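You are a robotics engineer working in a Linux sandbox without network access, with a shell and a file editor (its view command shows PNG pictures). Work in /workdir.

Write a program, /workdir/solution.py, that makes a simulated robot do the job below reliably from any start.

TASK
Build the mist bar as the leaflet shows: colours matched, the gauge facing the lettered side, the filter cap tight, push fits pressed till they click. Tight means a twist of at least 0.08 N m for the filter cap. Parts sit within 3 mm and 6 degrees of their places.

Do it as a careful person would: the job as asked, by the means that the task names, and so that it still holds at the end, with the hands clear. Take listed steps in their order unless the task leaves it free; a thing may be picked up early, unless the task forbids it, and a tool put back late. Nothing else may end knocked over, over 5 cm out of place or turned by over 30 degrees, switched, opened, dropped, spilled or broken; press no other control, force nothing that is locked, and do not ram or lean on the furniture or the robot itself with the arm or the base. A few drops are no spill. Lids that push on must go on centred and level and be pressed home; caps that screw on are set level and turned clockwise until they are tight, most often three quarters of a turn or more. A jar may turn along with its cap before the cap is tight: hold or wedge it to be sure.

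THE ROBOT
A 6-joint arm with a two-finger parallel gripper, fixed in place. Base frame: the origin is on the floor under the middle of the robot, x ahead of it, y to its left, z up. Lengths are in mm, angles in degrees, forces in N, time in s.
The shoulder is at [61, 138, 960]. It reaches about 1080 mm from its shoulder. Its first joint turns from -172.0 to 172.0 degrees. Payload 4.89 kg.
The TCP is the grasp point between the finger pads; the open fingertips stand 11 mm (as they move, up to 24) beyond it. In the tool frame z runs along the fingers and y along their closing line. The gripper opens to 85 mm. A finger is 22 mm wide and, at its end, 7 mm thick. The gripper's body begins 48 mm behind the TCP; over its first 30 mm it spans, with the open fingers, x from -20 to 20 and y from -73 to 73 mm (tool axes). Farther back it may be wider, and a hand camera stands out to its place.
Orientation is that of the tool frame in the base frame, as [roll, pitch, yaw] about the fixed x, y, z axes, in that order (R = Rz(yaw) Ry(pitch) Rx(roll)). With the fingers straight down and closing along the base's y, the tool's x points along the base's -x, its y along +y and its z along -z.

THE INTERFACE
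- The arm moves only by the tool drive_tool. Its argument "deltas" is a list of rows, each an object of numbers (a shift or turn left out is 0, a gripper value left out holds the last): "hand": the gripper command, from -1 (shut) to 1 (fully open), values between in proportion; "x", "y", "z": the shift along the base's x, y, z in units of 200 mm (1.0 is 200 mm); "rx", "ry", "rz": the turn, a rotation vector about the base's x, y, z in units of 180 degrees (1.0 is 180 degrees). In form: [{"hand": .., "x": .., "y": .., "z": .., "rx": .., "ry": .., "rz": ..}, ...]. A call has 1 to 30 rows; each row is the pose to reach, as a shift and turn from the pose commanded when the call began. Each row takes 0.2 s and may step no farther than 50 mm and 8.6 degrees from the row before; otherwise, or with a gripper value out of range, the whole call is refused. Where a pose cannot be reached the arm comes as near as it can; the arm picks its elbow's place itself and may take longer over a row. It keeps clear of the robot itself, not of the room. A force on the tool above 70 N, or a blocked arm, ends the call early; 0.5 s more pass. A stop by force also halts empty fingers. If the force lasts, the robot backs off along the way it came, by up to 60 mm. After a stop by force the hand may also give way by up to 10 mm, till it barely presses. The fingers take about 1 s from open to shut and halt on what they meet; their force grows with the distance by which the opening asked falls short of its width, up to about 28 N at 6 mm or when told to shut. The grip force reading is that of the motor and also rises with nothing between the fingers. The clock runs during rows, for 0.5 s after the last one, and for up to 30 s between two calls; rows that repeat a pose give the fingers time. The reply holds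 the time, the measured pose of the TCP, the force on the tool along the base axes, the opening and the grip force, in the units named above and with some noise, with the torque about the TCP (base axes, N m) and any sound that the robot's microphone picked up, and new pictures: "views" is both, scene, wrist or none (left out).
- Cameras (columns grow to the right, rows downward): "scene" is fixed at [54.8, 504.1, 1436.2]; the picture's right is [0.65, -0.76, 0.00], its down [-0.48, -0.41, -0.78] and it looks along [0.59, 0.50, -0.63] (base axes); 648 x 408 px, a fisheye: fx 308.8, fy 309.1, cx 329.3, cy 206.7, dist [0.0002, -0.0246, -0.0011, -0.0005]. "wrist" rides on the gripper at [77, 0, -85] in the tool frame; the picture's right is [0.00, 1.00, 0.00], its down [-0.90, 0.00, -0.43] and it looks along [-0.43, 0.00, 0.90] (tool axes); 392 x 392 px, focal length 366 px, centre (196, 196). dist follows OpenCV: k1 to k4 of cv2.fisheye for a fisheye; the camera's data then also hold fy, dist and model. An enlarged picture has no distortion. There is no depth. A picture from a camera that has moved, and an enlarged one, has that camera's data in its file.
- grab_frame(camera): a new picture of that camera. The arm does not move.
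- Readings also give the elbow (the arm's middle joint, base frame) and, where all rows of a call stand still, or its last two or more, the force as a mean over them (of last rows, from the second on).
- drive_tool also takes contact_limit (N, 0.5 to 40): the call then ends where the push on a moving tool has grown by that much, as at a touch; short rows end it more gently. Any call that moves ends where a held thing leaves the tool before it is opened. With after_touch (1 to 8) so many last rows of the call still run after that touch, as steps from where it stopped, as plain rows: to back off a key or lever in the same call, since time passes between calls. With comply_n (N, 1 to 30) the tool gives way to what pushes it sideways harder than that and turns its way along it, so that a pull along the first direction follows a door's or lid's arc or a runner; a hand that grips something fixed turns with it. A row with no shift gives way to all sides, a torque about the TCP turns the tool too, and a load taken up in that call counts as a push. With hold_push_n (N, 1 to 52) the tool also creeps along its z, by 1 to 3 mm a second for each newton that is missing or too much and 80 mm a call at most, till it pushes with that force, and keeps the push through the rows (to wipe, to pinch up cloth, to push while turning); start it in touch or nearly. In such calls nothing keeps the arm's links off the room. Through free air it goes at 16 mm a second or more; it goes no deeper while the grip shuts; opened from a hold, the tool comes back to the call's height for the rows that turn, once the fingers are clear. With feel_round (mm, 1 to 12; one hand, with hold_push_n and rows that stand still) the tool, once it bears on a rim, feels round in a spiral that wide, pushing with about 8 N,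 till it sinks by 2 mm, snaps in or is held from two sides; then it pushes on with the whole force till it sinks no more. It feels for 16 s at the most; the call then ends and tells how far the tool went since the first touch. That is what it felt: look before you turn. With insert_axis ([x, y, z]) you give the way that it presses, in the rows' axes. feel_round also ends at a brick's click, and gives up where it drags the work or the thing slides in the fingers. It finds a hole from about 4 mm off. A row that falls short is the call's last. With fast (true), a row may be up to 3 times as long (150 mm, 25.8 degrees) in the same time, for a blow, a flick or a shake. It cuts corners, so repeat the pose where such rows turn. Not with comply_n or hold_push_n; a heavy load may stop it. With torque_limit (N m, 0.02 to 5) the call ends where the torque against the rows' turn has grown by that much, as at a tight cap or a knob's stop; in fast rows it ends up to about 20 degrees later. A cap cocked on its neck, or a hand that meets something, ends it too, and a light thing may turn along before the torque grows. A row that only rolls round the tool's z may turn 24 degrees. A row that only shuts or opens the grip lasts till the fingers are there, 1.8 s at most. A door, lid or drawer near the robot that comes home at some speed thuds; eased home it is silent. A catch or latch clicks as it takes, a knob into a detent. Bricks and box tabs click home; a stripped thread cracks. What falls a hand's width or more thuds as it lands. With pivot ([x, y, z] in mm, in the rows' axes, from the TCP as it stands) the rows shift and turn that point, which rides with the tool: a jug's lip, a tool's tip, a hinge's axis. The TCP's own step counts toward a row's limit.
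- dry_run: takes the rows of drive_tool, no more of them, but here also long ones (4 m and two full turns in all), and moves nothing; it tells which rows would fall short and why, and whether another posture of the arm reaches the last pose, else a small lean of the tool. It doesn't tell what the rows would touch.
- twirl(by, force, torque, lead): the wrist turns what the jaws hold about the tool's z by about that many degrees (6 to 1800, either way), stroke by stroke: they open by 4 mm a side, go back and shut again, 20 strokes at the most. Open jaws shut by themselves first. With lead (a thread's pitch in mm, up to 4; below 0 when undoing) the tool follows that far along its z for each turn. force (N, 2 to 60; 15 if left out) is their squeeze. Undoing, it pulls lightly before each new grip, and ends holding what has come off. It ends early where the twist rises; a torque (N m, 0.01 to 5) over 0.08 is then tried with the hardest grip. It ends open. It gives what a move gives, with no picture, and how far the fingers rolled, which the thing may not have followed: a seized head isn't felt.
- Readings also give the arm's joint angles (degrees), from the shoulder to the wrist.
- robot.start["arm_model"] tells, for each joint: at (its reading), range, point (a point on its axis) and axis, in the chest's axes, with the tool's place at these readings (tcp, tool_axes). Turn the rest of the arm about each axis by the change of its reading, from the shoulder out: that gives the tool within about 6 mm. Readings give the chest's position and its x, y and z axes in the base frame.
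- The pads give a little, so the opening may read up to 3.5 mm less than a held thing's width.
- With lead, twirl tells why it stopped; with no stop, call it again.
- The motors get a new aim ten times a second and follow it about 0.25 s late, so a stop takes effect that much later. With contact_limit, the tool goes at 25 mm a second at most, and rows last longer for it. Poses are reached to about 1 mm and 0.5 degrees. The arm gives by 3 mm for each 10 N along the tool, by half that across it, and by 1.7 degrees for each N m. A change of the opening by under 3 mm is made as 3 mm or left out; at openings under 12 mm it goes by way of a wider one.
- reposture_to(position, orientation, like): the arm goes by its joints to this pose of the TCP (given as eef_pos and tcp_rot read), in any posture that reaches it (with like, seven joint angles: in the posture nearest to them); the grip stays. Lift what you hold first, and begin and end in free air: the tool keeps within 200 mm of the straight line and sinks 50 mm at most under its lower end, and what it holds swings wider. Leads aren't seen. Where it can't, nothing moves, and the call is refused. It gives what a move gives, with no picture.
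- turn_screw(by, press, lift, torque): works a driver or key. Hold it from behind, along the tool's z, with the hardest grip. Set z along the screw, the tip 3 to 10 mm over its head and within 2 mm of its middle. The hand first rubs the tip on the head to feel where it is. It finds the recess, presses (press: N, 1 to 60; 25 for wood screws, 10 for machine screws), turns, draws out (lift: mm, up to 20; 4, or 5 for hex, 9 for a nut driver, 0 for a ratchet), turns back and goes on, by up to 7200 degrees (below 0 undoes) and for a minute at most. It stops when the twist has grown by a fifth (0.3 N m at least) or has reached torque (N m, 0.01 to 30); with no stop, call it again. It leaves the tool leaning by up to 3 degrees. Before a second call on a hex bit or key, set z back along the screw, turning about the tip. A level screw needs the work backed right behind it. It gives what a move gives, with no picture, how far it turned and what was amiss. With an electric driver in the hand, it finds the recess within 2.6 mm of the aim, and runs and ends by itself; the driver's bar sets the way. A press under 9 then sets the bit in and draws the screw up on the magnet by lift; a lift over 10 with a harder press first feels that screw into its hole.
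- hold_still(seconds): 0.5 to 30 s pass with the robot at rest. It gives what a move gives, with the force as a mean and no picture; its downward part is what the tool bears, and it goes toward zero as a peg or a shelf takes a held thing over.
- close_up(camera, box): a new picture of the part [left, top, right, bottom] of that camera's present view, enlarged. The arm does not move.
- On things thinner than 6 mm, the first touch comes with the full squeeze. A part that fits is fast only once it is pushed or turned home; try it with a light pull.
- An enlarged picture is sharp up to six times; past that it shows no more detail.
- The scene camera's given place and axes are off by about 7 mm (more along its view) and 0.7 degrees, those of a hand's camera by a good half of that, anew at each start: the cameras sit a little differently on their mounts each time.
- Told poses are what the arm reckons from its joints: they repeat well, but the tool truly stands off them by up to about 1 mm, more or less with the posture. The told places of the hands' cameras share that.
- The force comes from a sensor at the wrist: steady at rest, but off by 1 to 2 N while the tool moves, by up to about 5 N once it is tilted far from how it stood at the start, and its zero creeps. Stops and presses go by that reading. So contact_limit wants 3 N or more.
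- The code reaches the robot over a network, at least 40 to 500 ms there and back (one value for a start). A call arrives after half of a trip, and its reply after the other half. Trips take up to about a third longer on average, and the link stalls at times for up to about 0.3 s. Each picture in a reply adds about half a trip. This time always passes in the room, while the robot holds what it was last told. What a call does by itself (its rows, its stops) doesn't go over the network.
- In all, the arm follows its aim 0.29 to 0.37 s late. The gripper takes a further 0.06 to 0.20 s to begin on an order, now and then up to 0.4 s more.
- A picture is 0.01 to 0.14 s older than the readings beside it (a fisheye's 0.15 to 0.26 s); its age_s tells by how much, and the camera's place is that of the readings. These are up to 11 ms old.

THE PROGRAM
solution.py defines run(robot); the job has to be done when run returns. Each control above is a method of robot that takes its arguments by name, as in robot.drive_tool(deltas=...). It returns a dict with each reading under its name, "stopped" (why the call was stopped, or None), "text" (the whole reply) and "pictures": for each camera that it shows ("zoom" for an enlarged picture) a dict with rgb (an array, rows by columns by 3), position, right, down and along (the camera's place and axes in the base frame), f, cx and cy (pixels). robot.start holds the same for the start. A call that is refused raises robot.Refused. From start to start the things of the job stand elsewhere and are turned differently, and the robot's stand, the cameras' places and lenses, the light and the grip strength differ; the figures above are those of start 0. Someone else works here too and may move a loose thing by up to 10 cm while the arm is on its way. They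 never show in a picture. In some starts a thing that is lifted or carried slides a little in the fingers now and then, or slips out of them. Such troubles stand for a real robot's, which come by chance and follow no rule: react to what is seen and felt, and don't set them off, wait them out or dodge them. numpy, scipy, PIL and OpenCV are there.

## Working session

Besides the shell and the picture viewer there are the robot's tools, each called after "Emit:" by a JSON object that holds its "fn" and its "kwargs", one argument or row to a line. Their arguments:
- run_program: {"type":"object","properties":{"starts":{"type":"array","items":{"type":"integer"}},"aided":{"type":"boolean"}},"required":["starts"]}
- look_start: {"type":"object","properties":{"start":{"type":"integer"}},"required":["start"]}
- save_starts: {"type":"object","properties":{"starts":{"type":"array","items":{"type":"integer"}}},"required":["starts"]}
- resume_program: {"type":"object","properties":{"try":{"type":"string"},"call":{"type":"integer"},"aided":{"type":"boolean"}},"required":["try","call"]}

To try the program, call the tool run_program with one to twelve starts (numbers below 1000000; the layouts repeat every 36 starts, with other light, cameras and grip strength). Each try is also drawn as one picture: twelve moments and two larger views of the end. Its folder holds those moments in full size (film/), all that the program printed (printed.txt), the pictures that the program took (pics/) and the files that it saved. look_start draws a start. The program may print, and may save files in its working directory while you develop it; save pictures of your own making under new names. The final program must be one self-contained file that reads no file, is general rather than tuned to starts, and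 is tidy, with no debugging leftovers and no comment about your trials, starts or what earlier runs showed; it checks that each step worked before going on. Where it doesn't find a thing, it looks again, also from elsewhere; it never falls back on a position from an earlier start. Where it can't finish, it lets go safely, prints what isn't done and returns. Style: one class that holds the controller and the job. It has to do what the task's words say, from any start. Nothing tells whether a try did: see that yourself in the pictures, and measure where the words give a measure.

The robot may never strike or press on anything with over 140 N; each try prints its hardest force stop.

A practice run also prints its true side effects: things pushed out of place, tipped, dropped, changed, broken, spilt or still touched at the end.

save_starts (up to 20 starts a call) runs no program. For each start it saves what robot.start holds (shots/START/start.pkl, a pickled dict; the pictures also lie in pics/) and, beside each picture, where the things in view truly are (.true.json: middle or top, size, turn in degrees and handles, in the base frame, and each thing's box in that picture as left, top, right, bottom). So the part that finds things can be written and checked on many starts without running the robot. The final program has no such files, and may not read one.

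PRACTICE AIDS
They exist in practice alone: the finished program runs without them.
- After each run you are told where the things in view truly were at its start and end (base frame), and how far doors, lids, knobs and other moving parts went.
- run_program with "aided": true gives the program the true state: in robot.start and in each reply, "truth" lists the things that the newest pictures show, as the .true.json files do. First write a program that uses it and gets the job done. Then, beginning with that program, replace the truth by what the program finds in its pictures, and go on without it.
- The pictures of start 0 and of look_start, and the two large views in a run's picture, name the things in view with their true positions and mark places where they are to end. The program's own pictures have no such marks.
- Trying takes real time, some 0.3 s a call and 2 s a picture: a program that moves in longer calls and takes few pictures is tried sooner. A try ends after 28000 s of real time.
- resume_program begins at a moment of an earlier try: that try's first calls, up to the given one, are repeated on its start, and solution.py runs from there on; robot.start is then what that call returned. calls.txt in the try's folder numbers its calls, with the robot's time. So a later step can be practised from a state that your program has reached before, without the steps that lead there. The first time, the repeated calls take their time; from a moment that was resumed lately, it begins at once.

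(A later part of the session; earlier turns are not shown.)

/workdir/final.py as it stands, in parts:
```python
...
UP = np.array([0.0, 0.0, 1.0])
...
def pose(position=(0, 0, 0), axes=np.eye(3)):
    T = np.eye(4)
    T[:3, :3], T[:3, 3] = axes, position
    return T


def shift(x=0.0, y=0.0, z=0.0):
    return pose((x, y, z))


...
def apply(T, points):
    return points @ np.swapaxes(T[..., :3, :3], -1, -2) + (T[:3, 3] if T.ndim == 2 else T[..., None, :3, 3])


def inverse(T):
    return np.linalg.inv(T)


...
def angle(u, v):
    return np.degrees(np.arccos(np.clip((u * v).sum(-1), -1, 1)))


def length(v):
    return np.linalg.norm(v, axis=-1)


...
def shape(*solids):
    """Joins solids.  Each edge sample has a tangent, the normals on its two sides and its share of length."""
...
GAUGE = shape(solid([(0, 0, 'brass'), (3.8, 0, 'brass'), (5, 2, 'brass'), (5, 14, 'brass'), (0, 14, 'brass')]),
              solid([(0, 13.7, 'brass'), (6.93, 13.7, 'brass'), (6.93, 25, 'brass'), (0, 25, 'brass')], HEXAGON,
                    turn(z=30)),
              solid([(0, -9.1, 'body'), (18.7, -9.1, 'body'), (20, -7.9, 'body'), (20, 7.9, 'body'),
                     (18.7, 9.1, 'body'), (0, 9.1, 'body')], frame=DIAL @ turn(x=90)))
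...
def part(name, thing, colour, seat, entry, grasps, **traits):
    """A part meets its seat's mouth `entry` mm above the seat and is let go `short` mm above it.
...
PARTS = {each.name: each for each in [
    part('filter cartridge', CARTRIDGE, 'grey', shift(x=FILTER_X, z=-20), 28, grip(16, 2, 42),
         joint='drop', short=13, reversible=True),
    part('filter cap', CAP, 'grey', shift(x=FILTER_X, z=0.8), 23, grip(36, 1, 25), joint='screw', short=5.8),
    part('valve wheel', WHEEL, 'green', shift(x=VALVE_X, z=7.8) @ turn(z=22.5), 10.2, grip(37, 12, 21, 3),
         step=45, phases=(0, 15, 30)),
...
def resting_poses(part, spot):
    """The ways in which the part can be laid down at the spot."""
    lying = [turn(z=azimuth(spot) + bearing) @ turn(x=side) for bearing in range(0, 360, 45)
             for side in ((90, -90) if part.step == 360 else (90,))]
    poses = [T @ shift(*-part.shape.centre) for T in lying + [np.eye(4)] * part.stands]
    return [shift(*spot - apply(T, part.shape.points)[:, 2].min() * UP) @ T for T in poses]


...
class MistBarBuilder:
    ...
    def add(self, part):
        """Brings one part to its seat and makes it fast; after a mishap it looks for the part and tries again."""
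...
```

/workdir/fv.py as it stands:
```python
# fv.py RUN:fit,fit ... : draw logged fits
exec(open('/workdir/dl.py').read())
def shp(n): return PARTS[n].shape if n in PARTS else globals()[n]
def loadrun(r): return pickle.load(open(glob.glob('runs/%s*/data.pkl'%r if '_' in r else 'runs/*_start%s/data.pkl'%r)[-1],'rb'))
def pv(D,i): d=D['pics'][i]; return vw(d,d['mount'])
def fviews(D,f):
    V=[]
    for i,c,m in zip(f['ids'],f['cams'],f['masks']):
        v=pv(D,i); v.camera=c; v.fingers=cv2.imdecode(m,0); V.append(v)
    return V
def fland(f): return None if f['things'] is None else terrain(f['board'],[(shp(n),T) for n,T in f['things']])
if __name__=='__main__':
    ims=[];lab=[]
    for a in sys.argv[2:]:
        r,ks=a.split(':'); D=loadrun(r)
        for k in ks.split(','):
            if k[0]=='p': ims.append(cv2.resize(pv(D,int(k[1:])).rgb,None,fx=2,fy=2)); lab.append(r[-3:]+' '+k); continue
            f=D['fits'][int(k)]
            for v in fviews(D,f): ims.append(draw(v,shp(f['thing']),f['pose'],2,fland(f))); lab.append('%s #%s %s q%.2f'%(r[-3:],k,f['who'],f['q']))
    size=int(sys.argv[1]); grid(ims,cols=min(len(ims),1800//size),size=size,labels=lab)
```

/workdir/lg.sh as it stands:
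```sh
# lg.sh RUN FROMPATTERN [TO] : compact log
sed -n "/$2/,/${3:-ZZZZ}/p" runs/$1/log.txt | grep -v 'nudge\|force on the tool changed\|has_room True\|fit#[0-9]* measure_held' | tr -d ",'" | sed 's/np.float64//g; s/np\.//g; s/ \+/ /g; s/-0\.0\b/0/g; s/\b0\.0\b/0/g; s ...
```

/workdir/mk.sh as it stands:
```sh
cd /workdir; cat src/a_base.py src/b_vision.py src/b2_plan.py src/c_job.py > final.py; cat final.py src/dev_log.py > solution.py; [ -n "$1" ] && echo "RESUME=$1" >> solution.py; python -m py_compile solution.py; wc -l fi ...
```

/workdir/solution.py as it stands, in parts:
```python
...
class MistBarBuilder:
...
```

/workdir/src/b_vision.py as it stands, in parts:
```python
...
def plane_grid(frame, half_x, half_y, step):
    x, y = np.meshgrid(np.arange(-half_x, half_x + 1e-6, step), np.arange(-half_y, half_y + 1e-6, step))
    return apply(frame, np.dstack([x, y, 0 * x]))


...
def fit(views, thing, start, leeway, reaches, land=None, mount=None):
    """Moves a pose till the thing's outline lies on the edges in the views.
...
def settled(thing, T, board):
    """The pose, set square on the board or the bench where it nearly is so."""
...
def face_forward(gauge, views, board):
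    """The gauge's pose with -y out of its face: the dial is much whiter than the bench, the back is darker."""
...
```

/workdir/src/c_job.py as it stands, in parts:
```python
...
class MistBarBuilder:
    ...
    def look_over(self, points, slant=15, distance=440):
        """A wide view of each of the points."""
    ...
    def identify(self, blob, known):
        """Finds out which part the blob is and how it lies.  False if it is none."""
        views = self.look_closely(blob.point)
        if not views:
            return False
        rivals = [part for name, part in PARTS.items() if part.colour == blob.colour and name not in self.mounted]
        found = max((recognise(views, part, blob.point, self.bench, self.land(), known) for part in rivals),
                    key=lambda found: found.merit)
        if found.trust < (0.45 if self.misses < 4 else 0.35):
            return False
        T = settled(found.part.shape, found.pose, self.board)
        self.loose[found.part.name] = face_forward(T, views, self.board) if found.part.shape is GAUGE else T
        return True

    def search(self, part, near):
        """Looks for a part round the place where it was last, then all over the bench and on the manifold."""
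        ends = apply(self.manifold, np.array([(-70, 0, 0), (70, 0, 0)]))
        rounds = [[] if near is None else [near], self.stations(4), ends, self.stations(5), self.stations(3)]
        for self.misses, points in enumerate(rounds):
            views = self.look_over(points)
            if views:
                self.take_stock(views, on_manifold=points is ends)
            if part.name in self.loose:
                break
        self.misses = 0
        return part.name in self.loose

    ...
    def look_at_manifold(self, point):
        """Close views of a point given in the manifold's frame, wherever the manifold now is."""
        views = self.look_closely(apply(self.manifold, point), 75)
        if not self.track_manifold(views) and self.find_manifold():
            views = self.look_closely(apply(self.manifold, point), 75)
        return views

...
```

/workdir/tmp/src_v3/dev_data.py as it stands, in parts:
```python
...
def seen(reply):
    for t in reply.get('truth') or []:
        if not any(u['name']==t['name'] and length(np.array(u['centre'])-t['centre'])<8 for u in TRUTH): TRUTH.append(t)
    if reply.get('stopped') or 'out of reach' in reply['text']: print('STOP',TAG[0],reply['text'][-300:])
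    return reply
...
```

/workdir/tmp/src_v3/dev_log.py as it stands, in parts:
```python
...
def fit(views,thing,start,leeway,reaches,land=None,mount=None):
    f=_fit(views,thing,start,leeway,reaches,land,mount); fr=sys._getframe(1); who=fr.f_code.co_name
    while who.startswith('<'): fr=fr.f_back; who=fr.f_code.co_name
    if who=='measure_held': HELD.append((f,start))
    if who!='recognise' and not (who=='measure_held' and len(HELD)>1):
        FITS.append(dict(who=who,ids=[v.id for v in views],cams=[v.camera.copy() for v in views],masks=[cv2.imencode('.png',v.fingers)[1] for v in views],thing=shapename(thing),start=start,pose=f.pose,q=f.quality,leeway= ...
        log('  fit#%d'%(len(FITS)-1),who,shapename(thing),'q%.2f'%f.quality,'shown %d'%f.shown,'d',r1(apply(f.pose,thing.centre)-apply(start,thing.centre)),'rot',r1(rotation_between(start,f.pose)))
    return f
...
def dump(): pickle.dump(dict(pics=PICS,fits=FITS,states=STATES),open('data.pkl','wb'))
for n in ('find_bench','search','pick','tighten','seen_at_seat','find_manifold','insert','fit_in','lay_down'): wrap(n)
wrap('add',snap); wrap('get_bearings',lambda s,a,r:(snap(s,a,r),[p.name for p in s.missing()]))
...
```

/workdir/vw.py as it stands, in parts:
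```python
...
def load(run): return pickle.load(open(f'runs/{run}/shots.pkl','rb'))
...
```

```bash
cd /workdir && cat dl.py | head -40; cat > t30.py <<'E'
exec(open('/workdir/fv.py').read().split("if __name__")[0])
import time
def test(run,ids,name,x0):
    D=loadrun(run); S=D['states'][max(D['states'])]; V=[pv(D,i) for i in ids]; M=S['manifold']; part=PARTS[name]; t=time.time(); fits=[]
    for spot in plane_grid(M@shift(x=x0),48,18,6).reshape(-1,3):
        fits+=[fit(V,part.shape,T,(4,4,0.5,1,1,15),(4,3,2,1)) for T in resting_poses(part,spot)]
    fits.sort(key=lambda f:-f.quality); print(run,ids,name,'t%.0f'%(time.time()-t)); seen=[]
    for f in fits:
        c=apply(inverse(M)@f.pose,part.shape.centre)
        if any(length(c-s)<4 for s in seen): continue
        seen.append(c); print('   q%.2f shown %d'%(f.quality,f.shown),c.round(1),'tilt %d'%angle(f.pose[:3,2],UP))
        if len(seen)>4: break
test('023_start2016',(41,42),'filter cartridge',-100)
test('023_start2018',(58,59),'filter cap',0)
E
python t30.py 2>&1 | cut -c1-200 | tail -20
```

```text
import pickle,glob,time,sys,os,re
from vw import grid
exec(''.join(open('/workdir/src/'+f).read() for f in ('a_base.py','b_vision.py','b2_plan.py','c_job.py')))
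def desc(T): return np.r_[T[:3,3],np.degrees(np.arctan2(T[1,0],T[0,0]))].round(1).tolist()
def loadd(path):
    D=pickle.load(open(path,'rb')); D['start']=int(re.findall(r'start(\d+)',path)[0]); return D
def vw(d,mount): 
    v=make_view(dict(d,rgb=cv2.imdecode(d['png'],1)),mount,d['gap']); v.tag=d['tag']; return v
def draw(v,sh,T,z=2,land=None,im=None,col=(0,255,255)):
    if im is None: im=cv2.resize(v.rgb,None,fx=z,fy=z,interpolation=cv2.INTER_CUBIC)
    for u in project(v,apply(T,sh.points[outline(v,sh,T,land)])): cv2.circle(im,tuple(((u+.5)*z*16-8).astype(int).tolist()),12,col,-1,cv2.LINE_AA,4)
    return im
023_start2016 (41, 42) filter cartridge t29
   q0.76 shown 264 [-97.8   0.9  21.9] tilt 0
   q0.43 shown 265 [-98.7  13.6   9.6] tilt 89
   q0.42 shown 265 [-112.3    0.3    8.2] tilt 89
   q0.42 shown 265 [-92.6  13.6   9.3] tilt 90
   q0.39 shown 265 [-113.3   13.8    9.4] tilt 89
023_start2018 (58, 59) filter cap t41
   q0.79 shown 509 [-0.7 -0.1 16.6] tilt 0
   q0.46 shown 335 [ 48.3 -10.1  19. ] tilt 83
   q0.43 shown 372 [ 43.7 -10.1  18.8] tilt 83
   q0.39 shown 398 [-43.1  -5.9  18.7] tilt 96
   q0.38 shown 471 [-37.6  -6.1  17.4] tilt 96
```

```bash
cd /workdir && cat > t31.py <<'E'
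exec(open('/workdir/fv.py').read().split("if __name__")[0])
import time
def test(run,names):
    D=loadrun(run); done=set()
    F=[f for f in D['fits'] if f['who']=='seen_at_seat']
    for f in F:
        if tuple(f['ids']) in done or f['thing'] not in ('valve wheel','yellow riser','gauge'): continue
        done.add(tuple(f['ids'])); V=fviews(D,f); M=f['things'][0][1]; x0=PARTS[f['thing']].seat[0,3]; x0=np.clip(x0,-100,100)
        for name in names:
            part=PARTS[name]; fits=[]
            for spot in plane_grid(M@shift(x=x0),48,18,6).reshape(-1,3):
                fits+=[fit(V,part.shape,T,(4,4,0.5,1,1,15),(4,3,2,1)) for T in resting_poses(part,spot)]
            b=max(fits,key=lambda f:f.quality); print(run,f['thing'],name,'q%.2f shown %d'%(b.quality,b.shown),apply(inverse(M)@b.pose,part.shape.centre).round(1),'tilt %d'%angle(b.pose[:3,2],UP),flush=True)
test(sys.argv[1],sys.argv[2:])
E
(timeout 550 python t31.py 021_start249 'filter cartridge' 'red nozzle' 'blue riser' 2>&1 | cut -c1-200 | tail -20) & (timeout 550 python t31.py 021_start253 'filter cartridge' 'gauge' 'red nozzle' 2>&1 | cut -c1-200 | tail -20); wait
```

```text
021_start249 valve wheel filter cartridge q0.50 shown 264 [-83.7 -17.9   9.5] tilt 90
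021_start249 valve wheel red nozzle q0.38 shown 263 [-97.7 -16.1   9.5] tilt 90
021_start249 valve wheel blue riser q0.41 shown 431 [-116.3  -18.3    9. ] tilt 89
021_start249 yellow riser filter cartridge q0.46 shown 260 [20.8 -4.5 21.3] tilt 1
021_start249 yellow riser red nozzle q0.45 shown 261 [20.9 -0.7 12.9] tilt 1
021_start249 yellow riser blue riser q0.38 shown 449 [  4.7 -17.5   7. ] tilt 89
021_start249 gauge filter cartridge q0.44 shown 260 [75.4 -0.4 22.4] tilt 1
021_start249 gauge red nozzle q0.38 shown 253 [76.8  7.9  9.6] tilt 89
021_start249 gauge blue riser q0.33 shown 440 [122.6 -17.1   6.2] tilt 88
021_start253 valve wheel filter cartridge q0.46 shown 264 [-84.2 -17.7   9.3] tilt 90
021_start253 valve wheel gauge q0.28 shown 451 [-120.8   -3.2    8.1] tilt 90
021_start253 valve wheel red nozzle q0.33 shown 245 [-80.7  -2.1   9.3] tilt 89
021_start253 yellow riser filter cartridge q0.52 shown 260 [24.6 -0.3 21.2] tilt 0
021_start253 yellow riser gauge q0.27 shown 464 [47.8 -5.6  9.4] tilt 89
021_start253 yellow riser red nozzle q0.42 shown 262 [20.3 -0.8 13.1] tilt 1
021_start253 gauge filter cartridge q0.41 shown 260 [75.4 -0.4 22.3] tilt 0
```

```bash
cd /workdir && python - <<'E'
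p='src/c_job.py'; s=open(p).read()
s=s.replace("""        T = settled(found.part.shape, found.pose, self.board)
        self.loose[found.part.name] = face_forward(T, views, self.board) if found.part.shape is GAUGE else T
        return True

""","""        self.register(found.part, found.pose, views)
        return True

    def register(self, part, T, views):
        T = settled(part.shape, T, self.board)
        self.loose[part.name] = face_forward(T, views, self.board) if part.shape is GAUGE else T

    def search_top(self, part):
        \"\"\"Looks for a part on the manifold's top by its edges alone, as a grey one has the colour of the metal.\"\"\"
        for x in (-100, 0, 100):
            views = self.look_at_manifold(np.array([x, 0, 15]))
            spots = plane_grid(self.manifold @ shift(x=x), 48, 18, 6).reshape(-1, 3)
            found = max((fit(views, part.shape, T, (4, 4, 0.5, 1, 1, 15), (4, 3, 2, 1))
                         for spot in spots for T in resting_poses(part, spot)), key=lambda found: found.quality)
            if found.quality > 0.6:
                self.register(part, found.pose, views)
                return True
        return False

""")
s=s.replace("""        for self.misses, points in enumerate(rounds):
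            views = self.look_over(points)
""","""        for self.misses, points in enumerate(rounds):
            if points is ends and self.search_top(part):
                break
            views = self.look_over(points)
""")
open(p,'w').write(s)
p='src/dev_log.py'; s=open(p).read()
s=s.replace("if who!='recognise' and","if who not in ('recognise','search_top') and").replace("for n in ('find_bench',","for n in ('search_top','find_bench',")
open(p,'w').write(s)
import pickle
for r in ('2016','2018'):
    D=pickle.load(open('runs/023_start%s/data.pkl'%r,'rb')); print(list(D['states']),D['pics'][0]['f'])
E
ls runs/023_start2016; sed -n 95,102p runs/023_start2016/calls.txt | cut -c1-150
```

```text
[88, 99, 207] 366.2
[90, 101, 219] 366.2
calls.txt
data.pkl
film
film.png
log.txt
pics
printed.txt
solution.py
95 296.9 s drive_tool
96 299.3 s drive_tool
97 300.9 s drive_tool
98 302.1 s drive_tool
99 303.9 s drive_tool
100 309.2 s drive_tool
101 309.4 s close_up
102 314.7 s drive_tool
```

```bash
cd /workdir && sh mk.sh "('/workdir/runs/023_start2016/data.pkl',99,366.2)" && cat >> solution.py <<'E'
for _n in list(PARTS)[1:]: PARTS[_n].skip=True
_a=MistBarBuilder.add
MistBarBuilder.add=lambda s,p: False if hasattr(p,'skip') else _a(s,p)
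E
```

```text
1504 final.py
```

Emit:
{"fn": "resume_program", "kwargs": {
  "try": "023_start2016",
  "call": 99
}}

```text
start 2016: the program ran to its end; ended at 413 s after 40 calls; force stops 0; side effects: none; picture: runs/024_start2016/film.png
truly, at the start (base frame, mm): mist bar manifold middle [592.0, 446.0, 760.0], turned -43.0 degrees; filter cartridge middle [194.0, 571.0, 728.0], turned -41.0 degrees; riser pipe middle [790.0, 276.0, 739.0], turned -54.0 degrees; mist nozzle middle [593.0, 320.0, 741.0], turned -97.0 degrees; riser pipe middle [779.0, 235.0, 763.0], turned -43.0 degrees; riser pipe middle [822.0, 194.0, 769.0], turned -43.0 degrees; mist nozzle middle [656.0, 141.0, 730.0], turned 119.0 degrees; filter cap middle [261.0, 532.0, 742.0], turned 116.0 degrees; valve wheel middle [456.0, 342.0, 738.0], turned 133.0 degrees; pressure gauge middle [302.0, 601.0, 741.0], turned 122.0 degrees; mist bar board middle [603.0, 450.0, 732.0], turned -43.0 degrees
truly, at the end (base frame, mm): mist bar manifold middle [592.0, 446.0, 760.0], turned -43.0 degrees; filter cartridge middle [506.0, 529.0, 772.0], turned -34.0 degrees; mist nozzle middle [593.0, 320.0, 741.0], turned -97.0 degrees; mist nozzle middle [656.0, 141.0, 730.0], turned 119.0 degrees; filter cap middle [261.0, 532.0, 742.0], turned 116.0 degrees; valve wheel middle [456.0, 342.0, 738.0], turned 133.0 degrees; pressure gauge middle [302.0, 601.0, 741.0], turned 122.0 degrees; mist bar board middle [603.0, 450.0, 732.0], turned -43.0 degrees
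Not done: filter cap, valve wheel, red riser, yellow riser, blue riser, red nozzle, yellow nozzle, blue nozzle, gauge
```

```bash
cd /workdir && sh lg.sh 024_start2016 '.' | cut -c1-200 | head -40; python - <<'E'
import collections
print([ (s,s%36) for s in range(3024,3060)])
E
```

```text
 303.9 [99] secure None
 351.1 fit#0 track_manifold q0.79 s1113 d [-0.1 -0.1 0] rot [0 0 0]
 351.1 [119] search_top filter cartridge True
 351.1 [119] search filter cartridge True
 351.1 [119] plan filter cartridge tilt 0>0 w16 cost1.4/5.5 open 3232 final
 377.1 fit#1 pick filter cartridge q0.86 s130 d [-0.1 0 0] rot [0 0 -0.3]
 381.1 [123] lower (0.3 F [-0.1 -0.2 1.1] gap 32.6)
 385.2 [125] pick filter cartridge True
 388.2 [127] measure_held (True_ #2 q0 0.80 best [9] [(0.83)] tip [0.2 0 -0.6] rot [-0.1 -0.1 0])
 388.2 fit#3 track_manifold q0.72 s382 d [0.2 0.2 -0.1] rot [0 0 0.1]
 393.5 [131] lower (0.3 F [-0.2 -0.3 -0.1] gap 15.9)
 393.5 [131] ease_in 0.3
 393.5 [131] insert filter cartridge True
 393.5 [131] fit_in filter cartridge True
 396.8 [133] carry filter cartridge (True left at [-125.1 0 15.3])
 396.8 [133] carry filter cartridge (True array([506.26973699 528.57670002 785.28834983]))
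 410.6 fit#4 track_manifold q0.69 s876 d [-0.3 -0.3 0] rot [0 0 -0.1]
 410.6 fit#5 seen_at_seat filter cartridge q0.78 s118 d [0.5 0.1 -0.2] rot [-0.1 0.7 -1.5]
 410.6 fit#6 seen_at_seat filter cartridge q0.78 s118 d [0.5 0.1 -6.2] rot [-0.1 0.7 -1.3]
 410.6 [138] seen_at_seat filter cartridge True
 410.6 [138] add filter cartridge True
 413.2 end cpu 21
[(3024, 0), (3025, 1), (3026, 2), (3027, 3), (3028, 4), (3029, 5), (3030, 6), (3031, 7), (3032, 8), (3033, 9), (3034, 10), (3035, 11), (3036, 12), (3037, 13), (3038, 14), (3039, 15), (3040, 16), (3041, 17), (3042, 18), (3043, 19), (3044, 20), (3045, 21), (3046, 22), (3047, 23), (3048, 24), (3049, 25), (3050, 26), (3051, 27), (3052, 28), (3053, 29), (3054, 30), (3055, 31), (3056, 32), (3057, 33), (3058, 34), (3059, 35)]
```

```bash
cd /workdir && sh mk.sh && cp final.py tmp/final_v6.py && awk 'length>120' final.py | wc -l
```

```text
1504 final.py
0
```

Emit:
{"fn": "run_program", "kwargs": {
  "starts": [3026,3028,3029,3032,3034,3038,3046,3054,3037,3027]
}}

```text
start 3026: the program ran to its end; ended at 1022 s after 393 calls; force stops 0; side effects: none; picture: runs/025_start3026/film.png
truly, at the start (base frame, mm): mist bar manifold middle [521.0, 494.0, 760.0], turned -45.0 degrees; filter cartridge middle [252.0, 516.0, 742.0], turned -33.0 degrees; riser pipe middle [698.0, 237.0, 739.0], turned 134.0 degrees; riser pipe middle [702.0, 278.0, 763.0], turned -45.0 degrees; riser pipe middle [745.0, 236.0, 769.0], turned -45.0 degrees; filter cap middle [296.0, 636.0, 747.0], turned 41.0 degrees; valve wheel middle [519.0, 615.0, 743.0], turned 174.0 degrees; pressure gauge middle [488.0, 423.0, 741.0], turned -2.0 degrees
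truly, at the end (base frame, mm): mist bar manifold middle [521.0, 495.0, 760.0], turned -45.0 degrees; riser pipe middle [507.0, 508.0, 782.0], turned -80.0 degrees; mist nozzle middle [507.0, 508.0, 811.0], turned -132.0 degrees; riser pipe middle [543.0, 473.0, 788.0], turned -16.0 degrees; mist nozzle middle [543.0, 473.0, 823.0], turned -149.0 degrees; riser pipe middle [578.0, 438.0, 794.0], turned -10.0 degrees; mist nozzle middle [578.0, 438.0, 835.0], turned 52.0 degrees; filter cap middle [436.0, 579.0, 786.0], turned 49.0 degrees; valve wheel middle [472.0, 544.0, 789.0], turned 90.0 degrees; pressure gauge middle [614.0, 403.0, 788.0], turned -45.0 degrees; mist bar board middle [532.0, 497.0, 732.0], turned -45.0 degrees
truly, parts that move: saucers drawer slides from 0 (shut) to 270 (open) mm: 0 at the start, 0 to 0 on the way, 0 at the end
The mist bar is built.

start 3028: the program ran to its end; ended at 1143 s after 447 calls; force stops 0; side effects: none; picture: runs/025_start3028/film.png
truly, at the start (base frame, mm): mist bar manifold middle [663.0, 423.0, 760.0], turned -45.0 degrees; filter cartridge middle [333.0, 579.0, 754.0], turned -138.0 degrees; riser pipe middle [844.0, 207.0, 763.0], turned -45.0 degrees; riser pipe middle [886.0, 165.0, 769.0], turned -45.0 degrees; filter cap middle [618.0, 327.0, 747.0], turned 84.0 degrees; valve wheel middle [523.0, 674.0, 743.0], turned -21.0 degrees; pressure gauge middle [493.0, 485.0, 741.0], turned 41.0 degrees
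truly, at the end (base frame, mm): mist bar manifold middle [663.0, 422.0, 760.0], turned -45.0 degrees; mist nozzle middle [649.0, 436.0, 811.0], turned -89.0 degrees; riser pipe middle [684.0, 401.0, 788.0], turned -45.0 degrees; mist nozzle middle [684.0, 401.0, 823.0], turned -119.0 degrees; riser pipe middle [720.0, 366.0, 794.0], turned -26.0 degrees; mist nozzle middle [720.0, 365.0, 835.0], turned -151.0 degrees; filter cap middle [578.0, 507.0, 786.0], turned 93.0 degrees; valve wheel middle [613.0, 471.0, 789.0], turned -90.0 degrees; pressure gauge middle [755.0, 330.0, 788.0], turned -44.0 degrees; mist bar board middle [674.0, 426.0, 732.0], turned -45.0 degrees
truly, parts that move: saucers drawer slides from 0 (shut) to 270 (open) mm: 0 at the start, 0 to 0 on the way, 0 at the end
The mist bar is built.

start 3029: the program ran to its end; ended at 1175 s after 404 calls; force stops 0; side effects: none; picture: runs/025_start3029/film.png
truly, at the start (base frame, mm): mist bar manifold middle [594.0, 453.0, 760.0], turned -56.0 degrees; filter cartridge middle [457.0, 672.0, 754.0], turned -42.0 degrees; riser pipe middle [758.0, 228.0, 739.0], turned -128.0 degrees; mist nozzle middle [697.0, 144.0, 729.0], turned -117.0 degrees; riser pipe middle [809.0, 245.0, 763.0], turned -45.0 degrees; mist nozzle middle [746.0, 143.0, 742.0], turned -87.0 degrees; riser pipe middle [851.0, 203.0, 769.0], turned -45.0 degrees; mist nozzle middle [816.0, 493.0, 741.0], turned -169.0 degrees; filter cap middle [343.0, 647.0, 747.0], turned 145.0 degrees; valve wheel middle [748.0, 486.0, 743.0], turned -137.0 degrees; pressure gauge middle [483.0, 381.0, 737.0], turned 19.0 degrees
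truly, at the end (base frame, mm): mist bar manifold middle [595.0, 452.0, 760.0], turned -56.0 degrees; riser pipe middle [584.0, 468.0, 782.0], turned -35.0 degrees; mist nozzle middle [584.0, 468.0, 811.0], turned -44.0 degrees; riser pipe middle [612.0, 427.0, 788.0], turned -39.0 degrees; mist nozzle middle [612.0, 427.0, 823.0], turned -150.0 degrees; riser pipe middle [640.0, 385.0, 794.0], turned -39.0 degrees; mist nozzle middle [640.0, 385.0, 835.0], turned -162.0 degrees; filter cap middle [529.0, 551.0, 786.0], turned 130.0 degrees; valve wheel middle [556.0, 510.0, 789.0], turned -56.0 degrees; pressure gauge middle [668.0, 344.0, 788.0], turned -56.0 degrees; mist bar board middle [640.0, 465.0, 732.0], turned -45.0 degrees
The mist bar is built.

start 3032: the program ran to its end; ended at 1096 s after 368 calls; force stops 0; side effects: none; picture: runs/025_start3032/film.png
truly, at the start (base frame, mm): mist bar manifold middle [545.0, 516.0, 760.0], turned 158.0 degrees; filter cartridge middle [430.0, 716.0, 754.0], turned 70.0 degrees; riser pipe middle [725.0, 320.0, 739.0], turned 70.0 degrees; riser pipe middle [735.0, 243.0, 763.0], turned -47.0 degrees; mist nozzle middle [619.0, 220.0, 741.0], turned 50.0 degrees; riser pipe middle [776.0, 199.0, 769.0], turned -47.0 degrees; mist nozzle middle [496.0, 342.0, 741.0], turned 44.0 degrees; filter cap middle [327.0, 602.0, 747.0], turned 64.0 degrees; valve wheel middle [763.0, 513.0, 732.0], turned -45.0 degrees; pressure gauge middle [349.0, 501.0, 741.0], turned 34.0 degrees; mist bar board middle [573.0, 468.0, 732.0], turned -47.0 degrees
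truly, at the end (base frame, mm): mist bar manifold middle [544.0, 514.0, 760.0], turned 158.0 degrees; riser pipe middle [563.0, 507.0, 782.0], turned 99.0 degrees; mist nozzle middle [563.0, 507.0, 811.0], turned -125.0 degrees; riser pipe middle [516.0, 525.0, 788.0], turned -2.0 degrees; mist nozzle middle [516.0, 525.0, 823.0], turned -136.0 degrees; riser pipe middle [470.0, 544.0, 794.0], turned -6.0 degrees; mist nozzle middle [470.0, 544.0, 835.0], turned -105.0 degrees; filter cap middle [655.0, 470.0, 786.0], turned 35.0 degrees; valve wheel middle [609.0, 488.0, 789.0], turned -67.0 degrees; pressure gauge middle [423.0, 562.0, 788.0], turned 159.0 degrees; mist bar board middle [573.0, 468.0, 732.0], turned -47.0 degrees
The mist bar is built.

start 3034: the program ran to its end; ended at 1012 s after 403 calls; force stops 0; side effects: none; picture: runs/025_start3034/film.png
truly, at the start (base frame, mm): mist bar manifold middle [509.0, 577.0, 760.0], turned -54.0 degrees; filter cartridge middle [179.0, 596.0, 742.0], turned -54.0 degrees; riser pipe middle [713.0, 357.0, 739.0], turned 64.0 degrees; mist nozzle middle [739.0, 533.0, 741.0], turned 68.0 degrees; riser pipe middle [705.0, 297.0, 763.0], turned -44.0 degrees; mist nozzle middle [808.0, 355.0, 741.0], turned 39.0 degrees; riser pipe middle [748.0, 256.0, 769.0], turned -44.0 degrees; mist nozzle middle [745.0, 214.0, 741.0], turned 55.0 degrees; filter cap middle [199.0, 664.0, 747.0], turned 20.0 degrees; valve wheel middle [361.0, 438.0, 732.0], turned -132.0 degrees; pressure gauge middle [450.0, 405.0, 741.0], turned -143.0 degrees; mist bar board middle [531.0, 513.0, 732.0], turned -44.0 degrees
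truly, at the end (base frame, mm): mist bar manifold middle [509.0, 577.0, 760.0], turned -53.0 degrees; mist nozzle middle [498.0, 593.0, 811.0], turned -118.0 degrees; riser pipe middle [528.0, 552.0, 788.0], turned -7.0 degrees; mist nozzle middle [528.0, 552.0, 823.0], turned -132.0 degrees; riser pipe middle [558.0, 512.0, 794.0], turned -7.0 degrees; mist nozzle middle [557.0, 512.0, 835.0], turned -145.0 degrees; filter cap middle [438.0, 673.0, 786.0], turned 13.0 degrees; valve wheel middle [468.0, 633.0, 789.0], turned -53.0 degrees; pressure gauge middle [587.0, 472.0, 788.0], turned -52.0 degrees; mist bar board middle [531.0, 513.0, 732.0], turned -44.0 degrees
The mist bar is built.

start 3038: the program ran to its end; ended at 1002 s after 375 calls; force stops 0; side effects: none; picture: runs/025_start3038/film.png
truly, at the start (base frame, mm): mist bar manifold middle [578.0, 518.0, 760.0], turned -45.0 degrees; filter cartridge middle [259.0, 660.0, 754.0], turned 156.0 degrees; riser pipe middle [713.0, 288.0, 739.0], turned -170.0 degrees; mist nozzle middle [825.0, 342.0, 741.0], turned -102.0 degrees; riser pipe middle [759.0, 301.0, 763.0], turned -45.0 degrees; mist nozzle middle [554.0, 311.0, 729.0], turned 0.0 degrees; riser pipe middle [801.0, 259.0, 769.0], turned -45.0 degrees; mist nozzle middle [749.0, 220.0, 741.0], turned -125.0 degrees; filter cap middle [274.0, 579.0, 735.0], turned 106.0 degrees; valve wheel middle [570.0, 684.0, 743.0], turned 126.0 degrees; pressure gauge middle [356.0, 512.0, 737.0], turned 40.0 degrees; mist bar board middle [589.0, 521.0, 732.0], turned -45.0 degrees
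truly, at the end (base frame, mm): mist bar manifold middle [576.0, 516.0, 760.0], turned -45.0 degrees; riser pipe middle [562.0, 530.0, 782.0], turned -97.0 degrees; mist nozzle middle [563.0, 531.0, 812.0], turned 91.0 degrees; riser pipe middle [598.0, 494.0, 788.0], turned -31.0 degrees; mist nozzle middle [598.0, 494.0, 823.0], turned -102.0 degrees; riser pipe middle [633.0, 459.0, 794.0], turned -37.0 degrees; mist nozzle middle [633.0, 458.0, 835.0], turned -13.0 degrees; filter cap middle [492.0, 601.0, 786.0], turned 90.0 degrees; valve wheel middle [527.0, 565.0, 789.0], turned 44.0 degrees; pressure gauge middle [668.0, 423.0, 788.0], turned -45.0 degrees; mist bar board middle [589.0, 521.0, 732.0], turned -45.0 degrees
The mist bar is built.

start 3046: the program ran to its end; ended at 1025 s after 394 calls; force stops 0; side effects: none; picture: runs/025_start3046/film.png
truly, at the start (base frame, mm): mist bar manifold middle [639.0, 401.0, 760.0], turned -145.0 degrees; filter cartridge middle [465.0, 696.0, 754.0], turned -158.0 degrees; riser pipe middle [775.0, 257.0, 739.0], turned -39.0 degrees; mist nozzle middle [822.0, 417.0, 741.0], turned -60.0 degrees; riser pipe middle [808.0, 243.0, 763.0], turned -45.0 degrees; mist nozzle middle [818.0, 548.0, 729.0], turned 32.0 degrees; riser pipe middle [851.0, 200.0, 769.0], turned -45.0 degrees; mist nozzle middle [900.0, 380.0, 741.0], turned -115.0 degrees; filter cap middle [411.0, 441.0, 742.0], turned 172.0 degrees; valve wheel middle [638.0, 661.0, 743.0], turned -76.0 degrees; pressure gauge middle [549.0, 553.0, 741.0], turned -104.0 degrees
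truly, at the end (base frame, mm): mist bar manifold middle [640.0, 400.0, 760.0], turned -144.0 degrees; riser pipe middle [656.0, 411.0, 782.0], turned -86.0 degrees; mist nozzle middle [656.0, 411.0, 811.0], turned 149.0 degrees; riser pipe middle [615.0, 382.0, 788.0], turned -33.0 degrees; mist nozzle middle [616.0, 382.0, 824.0], turned 151.0 degrees; riser pipe middle [575.0, 353.0, 794.0], turned -35.0 degrees; mist nozzle middle [575.0, 353.0, 835.0], turned 118.0 degrees; filter cap middle [737.0, 469.0, 786.0], turned 155.0 degrees; valve wheel middle [697.0, 440.0, 789.0], turned -99.0 degrees; pressure gauge middle [534.0, 324.0, 788.0], turned -145.0 degrees; mist bar board middle [639.0, 462.0, 732.0], turned -45.0 degrees
The mist bar is built.

start 3054: the program ran to its end; ended at 1054 s after 405 calls; force stops 0; side effects: none; picture: runs/025_start3054/film.png
truly, at the start (base frame, mm): mist bar manifold middle [666.0, 572.0, 760.0], turned 20.0 degrees; filter cartridge middle [450.0, 512.0, 754.0], turned -1.0 degrees; riser pipe middle [768.0, 304.0, 739.0], turned 109.0 degrees; mist nozzle middle [698.0, 370.0, 741.0], turned 54.0 degrees; riser pipe middle [773.0, 349.0, 763.0], turned -45.0 degrees; mist nozzle middle [409.0, 487.0, 729.0], turned 1.0 degrees; riser pipe middle [815.0, 306.0, 769.0], turned -45.0 degrees; mist nozzle middle [730.0, 166.0, 729.0], turned 10.0 degrees; filter cap middle [518.0, 729.0, 747.0], turned -29.0 degrees; valve wheel middle [536.0, 392.0, 736.0], turned 143.0 degrees; pressure gauge middle [417.0, 603.0, 741.0], turned -104.0 degrees
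truly, at the end (base frame, mm): mist bar manifold middle [665.0, 571.0, 760.0], turned 20.0 degrees; riser pipe middle [647.0, 565.0, 782.0], turned -59.0 degrees; mist nozzle middle [647.0, 565.0, 811.0], turned -156.0 degrees; riser pipe middle [694.0, 582.0, 788.0], turned -20.0 degrees; mist nozzle middle [694.0, 582.0, 823.0], turned -85.0 degrees; riser pipe middle [741.0, 599.0, 794.0], turned -25.0 degrees; mist nozzle middle [741.0, 599.0, 835.0], turned -67.0 degrees; filter cap middle [553.0, 530.0, 786.0], turned -19.0 degrees; valve wheel middle [600.0, 548.0, 789.0], turned 110.0 degrees; pressure gauge middle [788.0, 616.0, 788.0], turned 19.0 degrees; mist bar board middle [603.0, 568.0, 732.0], turned -45.0 degrees; mist bar leaflet middle [889.0, 900.0, 853.0], turned -52.0 degrees
The mist bar is built.

start 3037: the program ran to its end; ended at 1207 s after 453 calls; force stops 0; side effects: none; picture: runs/025_start3037/film.png
truly, at the start (base frame, mm): mist bar manifold middle [543.0, 538.0, 760.0], turned -42.0 degrees; filter cartridge middle [394.0, 716.0, 754.0], turned -96.0 degrees; riser pipe middle [728.0, 269.0, 739.0], turned -60.0 degrees; riser pipe middle [737.0, 333.0, 763.0], turned -42.0 degrees; mist nozzle middle [783.0, 165.0, 729.0], turned 134.0 degrees; riser pipe middle [782.0, 293.0, 769.0], turned -42.0 degrees; mist nozzle middle [499.0, 428.0, 741.0], turned 55.0 degrees; filter cap middle [259.0, 615.0, 747.0], turned 137.0 degrees; valve wheel middle [524.0, 758.0, 743.0], turned -106.0 degrees; pressure gauge middle [598.0, 588.0, 741.0], turned -164.0 degrees
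truly, at the end (base frame, mm): mist bar manifold middle [543.0, 538.0, 760.0], turned -41.0 degrees; riser pipe middle [528.0, 550.0, 782.0], turned -126.0 degrees; mist nozzle middle [528.0, 550.0, 811.0], turned 146.0 degrees; riser pipe middle [566.0, 517.0, 788.0], turned -34.0 degrees; mist nozzle middle [566.0, 517.0, 823.0], turned -148.0 degrees; riser pipe middle [603.0, 485.0, 794.0], turned -34.0 degrees; mist nozzle middle [603.0, 484.0, 835.0], turned -142.0 degrees; filter cap middle [453.0, 616.0, 786.0], turned 129.0 degrees; valve wheel middle [490.0, 583.0, 789.0], turned -176.0 degrees; pressure gauge middle [641.0, 452.0, 788.0], turned -41.0 degrees; mist bar board middle [554.0, 542.0, 732.0], turned -42.0 degrees; mist bar leaflet middle [854.0, 768.0, 853.0], turned -56.0 degrees
The mist bar is built.

start 3027: the program ran to its end; ended at 1121 s after 444 calls; force stops 0; side effects: none; picture: runs/025_start3027/film.png
truly, at the start (base frame, mm): mist bar manifold middle [627.0, 665.0, 760.0], turned 139.0 degrees; filter cartridge middle [552.0, 556.0, 754.0], turned 152.0 degrees; riser pipe middle [796.0, 397.0, 739.0], turned 113.0 degrees; riser pipe middle [802.0, 444.0, 763.0], turned -41.0 degrees; mist nozzle middle [727.0, 475.0, 741.0], turned -60.0 degrees; riser pipe middle [847.0, 404.0, 769.0], turned -41.0 degrees; mist nozzle middle [644.0, 474.0, 741.0], turned -9.0 degrees; filter cap middle [434.0, 679.0, 747.0], turned 56.0 degrees; pressure gauge middle [264.0, 809.0, 741.0], turned -40.0 degrees; mist bar board middle [619.0, 651.0, 732.0], turned -41.0 degrees
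truly, at the end (base frame, mm): mist bar manifold middle [627.0, 664.0, 760.0], turned 139.0 degrees; riser pipe middle [641.0, 651.0, 782.0], turned 156.0 degrees; mist nozzle middle [641.0, 651.0, 811.0], turned 141.0 degrees; riser pipe middle [604.0, 684.0, 788.0], turned -13.0 degrees; mist nozzle middle [604.0, 684.0, 823.0], turned -138.0 degrees; riser pipe middle [566.0, 717.0, 794.0], turned 2.0 degrees; mist nozzle middle [566.0, 717.0, 835.0], turned -140.0 degrees; filter cap middle [716.0, 585.0, 786.0], turned 58.0 degrees; valve wheel middle [679.0, 618.0, 789.0], turned 138.0 degrees; pressure gauge middle [529.0, 750.0, 788.0], turned 138.0 degrees; mist bar board middle [619.0, 651.0, 732.0], turned -41.0 degrees
truly, parts that move: saucers drawer slides from 0 (shut) to 270 (open) mm: 0 at the start, 0 to 0 on the way, 0 at the end
The mist bar is built.
```

```bash
cd /workdir; python st.py 025 30 | cut -c1-700; python - <<'E'
import cv2,glob,numpy as np
fs=sorted(glob.glob('runs/025_*/film.png')); im=cv2.imread(fs[0]); print(im.shape)
E
```

```text
start302 1021.8 110 plans 13 | feel rnoz; feel bnoz
start302 1120.9 110 plans 14 | SLIP@774.1 rnoz; 775.9 lay_down False; 800.4 search True; feel rnoz; feel ynoz; feel bnoz; reach@1118.5
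start302 1142.5 140 plans 15 | pick#15 vwhe q0.00; 491.3 pick False; 510.2 search True; feel bnoz
start302 1174.8 108 plans 13 | feel ynoz; feel bnoz
start303 1096.2 83 plans 10 | pick#9 fcap q0.67; pick#15 vwhe q0.65; feel rnoz; feel ynoz; feel bnoz; held#58 ggau 45>45 w40 q0.76>0.92 d3.4 r3
start303 1012.1 111 plans 13 | 284.3 ASIDE rnoz; 303.7 search True; pick#16 vwhe q0.58; feel rnoz; feel ynoz
start303 1206.9 149 plans 14 | feel rnoz; feel ynoz
start303 1001.7 125 plans 12 | feel rnoz; feel ynoz; feel bnoz; held#62 ggau 59>29 w40 q0.86>0.87 d3.1 r4
start304 1024.9 113 plans 13 | pick#9 fcap q0.64; pick#15 vwhe q0.04; 470.8 pick False; 490.2 search True; feel ynoz; feel bnoz
start305 1053.9 110 plans 12 | feel rnoz; feel ynoz; feel bnoz; held#62 ggau 15>14 w18 q0.40>0.5 d2.8 r3; feel ggau
find_bench [0.43 0.46 0.51 0.53 0.7 ]
calibrate [0.76 0.78 0.8  0.82 0.88]
get_bearings [0.45 0.46 0.48 0.53 0.61]
pick [0.   0.7  0.8  0.88 0.96]
measure_held [0.4  0.58 0.68 0.79 0.92]
track_manifold [0.56 0.66 0.71 0.82 0.91]
seen_at_seat [0.09 0.13 0.17 0.67 0.82]
cartridge [0, 0, 0, 0, 0, 0, 0, 0, 0, 0]
cap [0, 0, 0, 0, 0, 0, 0, 0, 0, 0]
wheel [20, 22, 22, 22, 22, 23, 23, 24, 24, 25]
riser [11, 13, 14, 14, 14, 15, 15, 15, 15, 15, 15, 15, 16, 16, 16, 16, 16, 16, 16, 16, 16, 16, 17, 17, 17, 17, 17, 18, 18, 19]
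nozzle [9, 11, 11, 11, 12, 12, 12, 12, 12, 12, 12, 12, 12, 12, 12, 12, 12, 13, 13, 13, 13, 13, 13, 14, 14, 14, 14, 14, 14, 14]
gauge [0, 0, 0, 0, 14, 16, 17, 18, 18, 18, 18, 19, 19, 23]
(1000, 1280, 3)
```

View /workdir/runs/025_start3038/film.png

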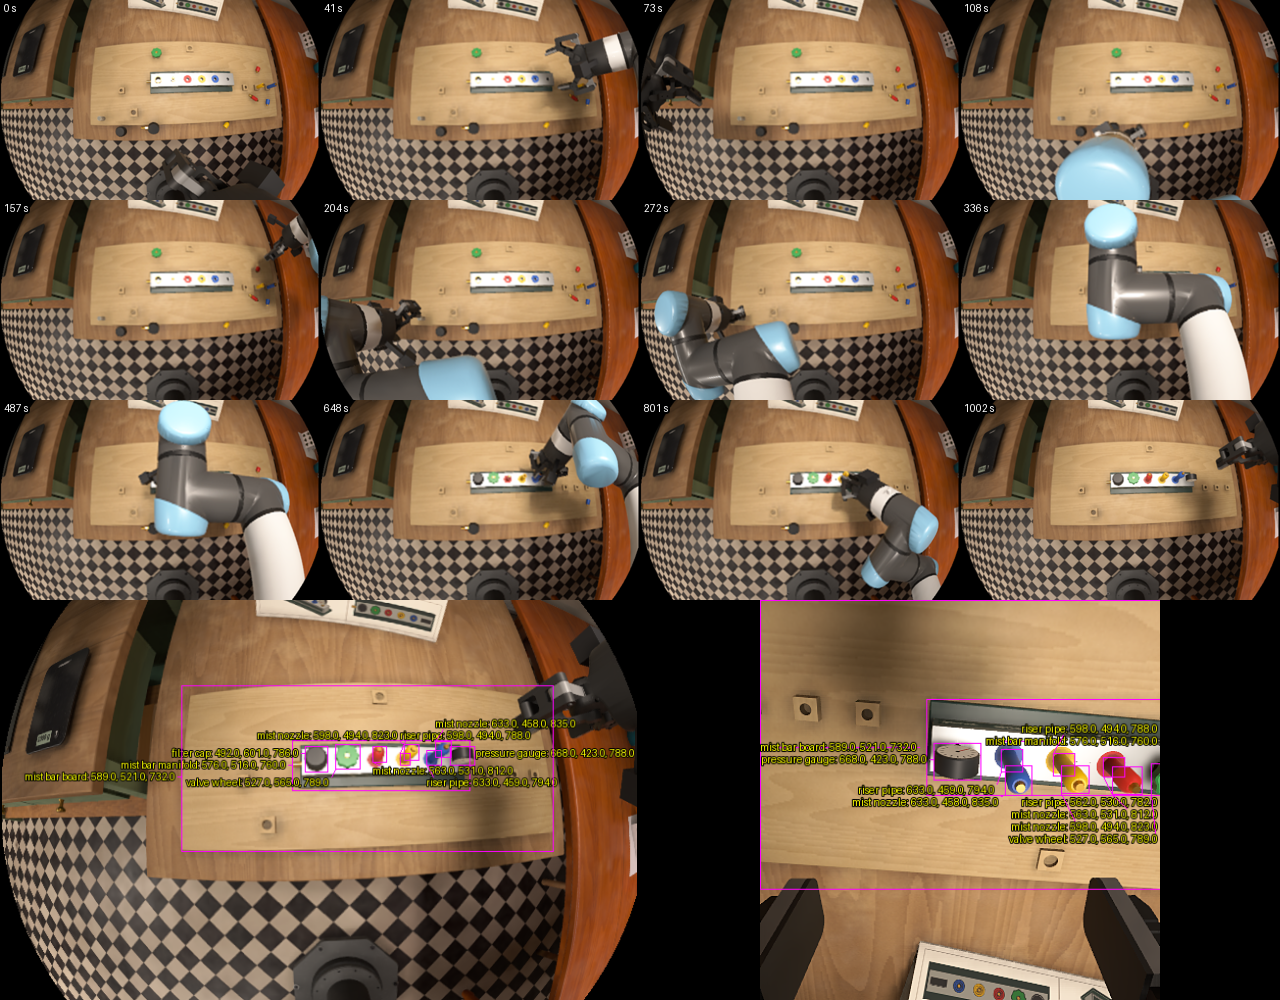

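```bash
cd /workdir && sed -n '/plan red nozzle/,/add red nozzle/p' runs/025_start3038/log.txt | grep -v 'fit#[0-9]* measure' | tr -d ",'" | sed 's/np.float64//g; s/ \+/ /g' | cut -c1-190 | tail -32; for r in runs/025_*; do echo -n "$r snaps: "; grep -c "heard.*snap" $r/log.txt; grep -o "heard[^F]*" $r/log.txt | sort | uniq -c | tr '\n' ' ' | cut -c1-200; echo; done
```

```text
 669.2 [240] plan red nozzle tilt 37>52 w19 cost2.5/8.7 open 3535 final
 678.3 fit#39 pick red nozzle q0.91 shown 131 d [0.1 -1.6 -0.1] rot [-0.0 0.0 -0.0]
 681.7 [244] lower (0.1 F [-0.6 3.7 0.3] gap 35.6)
 685.8 [246] pick red nozzle True
 692.2 [248] measure_held (np.True_ #40 q0 0.84 best [1] [(0.87)] tip [-0.7 -0.6 0.7] rot [-0.1 -0.2 -0.1])
 692.2 fit#41 track_manifold MANIFOLD_TOP q0.87 shown 518 d [0.2 -0.1 0.3] rot [-0.0 -0.0 0.0]
 692.2 [249] has_room True
 695.6 call 252 drive_tool stopped in row 4: the force on the tool changed by as much as was asked; the commanded pose now lies on the rows line as far along as the tool got F [-1.1 -1.5 -2.
 697.0 [252] lower (6.4 F [-0.5 0.4 0.2] gap 18.9)
 698.4 [253] nudge (z [561.8 549.6 826.5] F [-0.7 0.4 3.9])
 699.7 [254] nudge (z [561.6 549.2 826.0] F [-1.0 0.0 6.8])
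 701.1 [255] nudge (z [561.9 549.5 824.9] F [-1.4 -0.4 9.2])
 701.1 [255] ease_in 4.5
 701.1 call 256 drive_tool 22.4 55.5 126.5 -34.9]|elbow: [325.0 311.0 1077.1]|joints allow a turn about the tools z of: [210.0 -140.0]|the tool went since the first touch: [-0.6 3.3 -4.5]|ch
 714.6 [256] ease_in -0.2
 714.6 [256] ease_in 4.8
 714.6 [256] insert red nozzle True
 714.6 [256] fit_in red nozzle True
 717.9 [258] carry red nozzle (True left at [-28.0 1.7 41.0])
 717.9 [258] carry red nozzle (True array([563.44582558 533.97397236 811.31159796]))
 731.6 fit#42 track_manifold MANIFOLD_TOP q0.88 shown 1071 d [-1.1 0.9 -0.5] rot [-0.0 -0.0 0.2]
 731.6 fit#43 seen_at_seat red nozzle q0.78 shown 265 d [0.1 1.9 1.1] rot [-9.7 0.6 -0.6]
 731.6 fit#44 seen_at_seat red nozzle q0.78 shown 265 d [0.1 1.9 -4.9] rot [-9.7 0.7 1.1]
 731.6 [263] seen_at_seat red nozzle True
 731.6 [263] add red nozzle True
runs/025_start3026 snaps: 8
      8 heard: snap  

runs/025_start3027 snaps: 8
      8 heard: snap  

runs/025_start3028 snaps: 8
      8 heard: snap  

runs/025_start3029 snaps: 8
      8 heard: snap  

runs/025_start3032 snaps: 8
      8 heard: snap  

runs/025_start3034 snaps: 8
      8 heard: snap  

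runs/025_start3037 snaps: 8
      8 heard: snap  

runs/025_start3038 snaps: 8
      7 heard: snap        1 heard: snap|stopped in row 2: it sank and bears again, or is held from two sides; the commanded pose is now the measured one  

runs/025_start3046 snaps: 8
      8 heard: snap  

runs/025_start3054 snaps: 8
      8 heard: snap  
```

```bash
cd /workdir && python fv.py 450 025_start3038:43,40,41 && cat > t32.py <<'E'
exec(open('/workdir/fv.py').read().split("if __name__")[0])
import collections
A=collections.defaultdict(list)
for r in sorted(sum([glob.glob('runs/%s_*'%a) for a in sys.argv[1:]],[])):
    try: D=pickle.load(open(r+'/data.pkl','rb'))
    except Exception: continue
    G=collections.defaultdict(list)
    for k,f in enumerate(D['fits']):
        if f['who']=='seen_at_seat': G[tuple(f['ids'])].append((k,f))
    last={}
    for g in G.values():
        k,f=max(g,key=lambda kf:kf[1]['q']); last[f['thing']+str(round(apply(inverse(f['things'][0][1]),f['start'][:3,3])[0]))]=(k,f)
    for n,(k,f) in last.items():
        t=angle(f['pose'][:3,2],UP); A[f['thing'].split()[-1]].append(t)
        if t>3: print(r[5:],n,'#%d'%k,'tilt %.1f q%.2f'%(t,f['q']))
for k,v in A.items(): print(k,len(v),np.percentile(v,[50,90,97,100]).round(1))
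E
python t32.py 019 020 021 025 | cut -c1-200
```

```text
019_start225 red nozzle75 #61 tilt 4.2 q0.73
019_start227 red nozzle75 #61 tilt 6.0 q0.68
019_start228 filter cartridge-125 #9 tilt 4.0 q0.70
019_start232 red nozzle-25 #48 tilt 3.3 q0.76
019_start232 red nozzle25 #54 tilt 4.8 q0.73
019_start234 red nozzle75 #62 tilt 3.2 q0.64
020_start237 filter cartridge-125 #8 tilt 3.9 q0.67
020_start240 red nozzle75 #62 tilt 3.5 q0.75
020_start243 red nozzle-25 #46 tilt 6.5 q0.77
021_start249 filter cartridge-125 #8 tilt 3.6 q0.58
021_start249 red nozzle-25 #46 tilt 4.8 q0.58
021_start249 red nozzle25 #54 tilt 4.0 q0.69
021_start251 red nozzle25 #54 tilt 5.6 q0.64
021_start252 red nozzle-25 #46 tilt 3.9 q0.73
021_start253 red nozzle25 #52 tilt 3.0 q0.61
021_start258 red nozzle75 #61 tilt 5.2 q0.74
025_start3038 red nozzle-25 #44 tilt 9.7 q0.78
025_start3046 filter cartridge-125 #7 tilt 3.1 q0.63
025_start3046 red nozzle25 #54 tilt 5.0 q0.64
cartridge 38 [1.3 2.8 3.9 4. ]
cap 38 [0.3 0.5 0.6 0.6]
wheel 38 [0.6 0.9 1.2 1.2]
riser 114 [0.2 0.4 0.5 0.8]
nozzle 114 [1.1 3.5 5.4 9.7]
gauge 38 [0.3 0.6 0.7 1. ]
```

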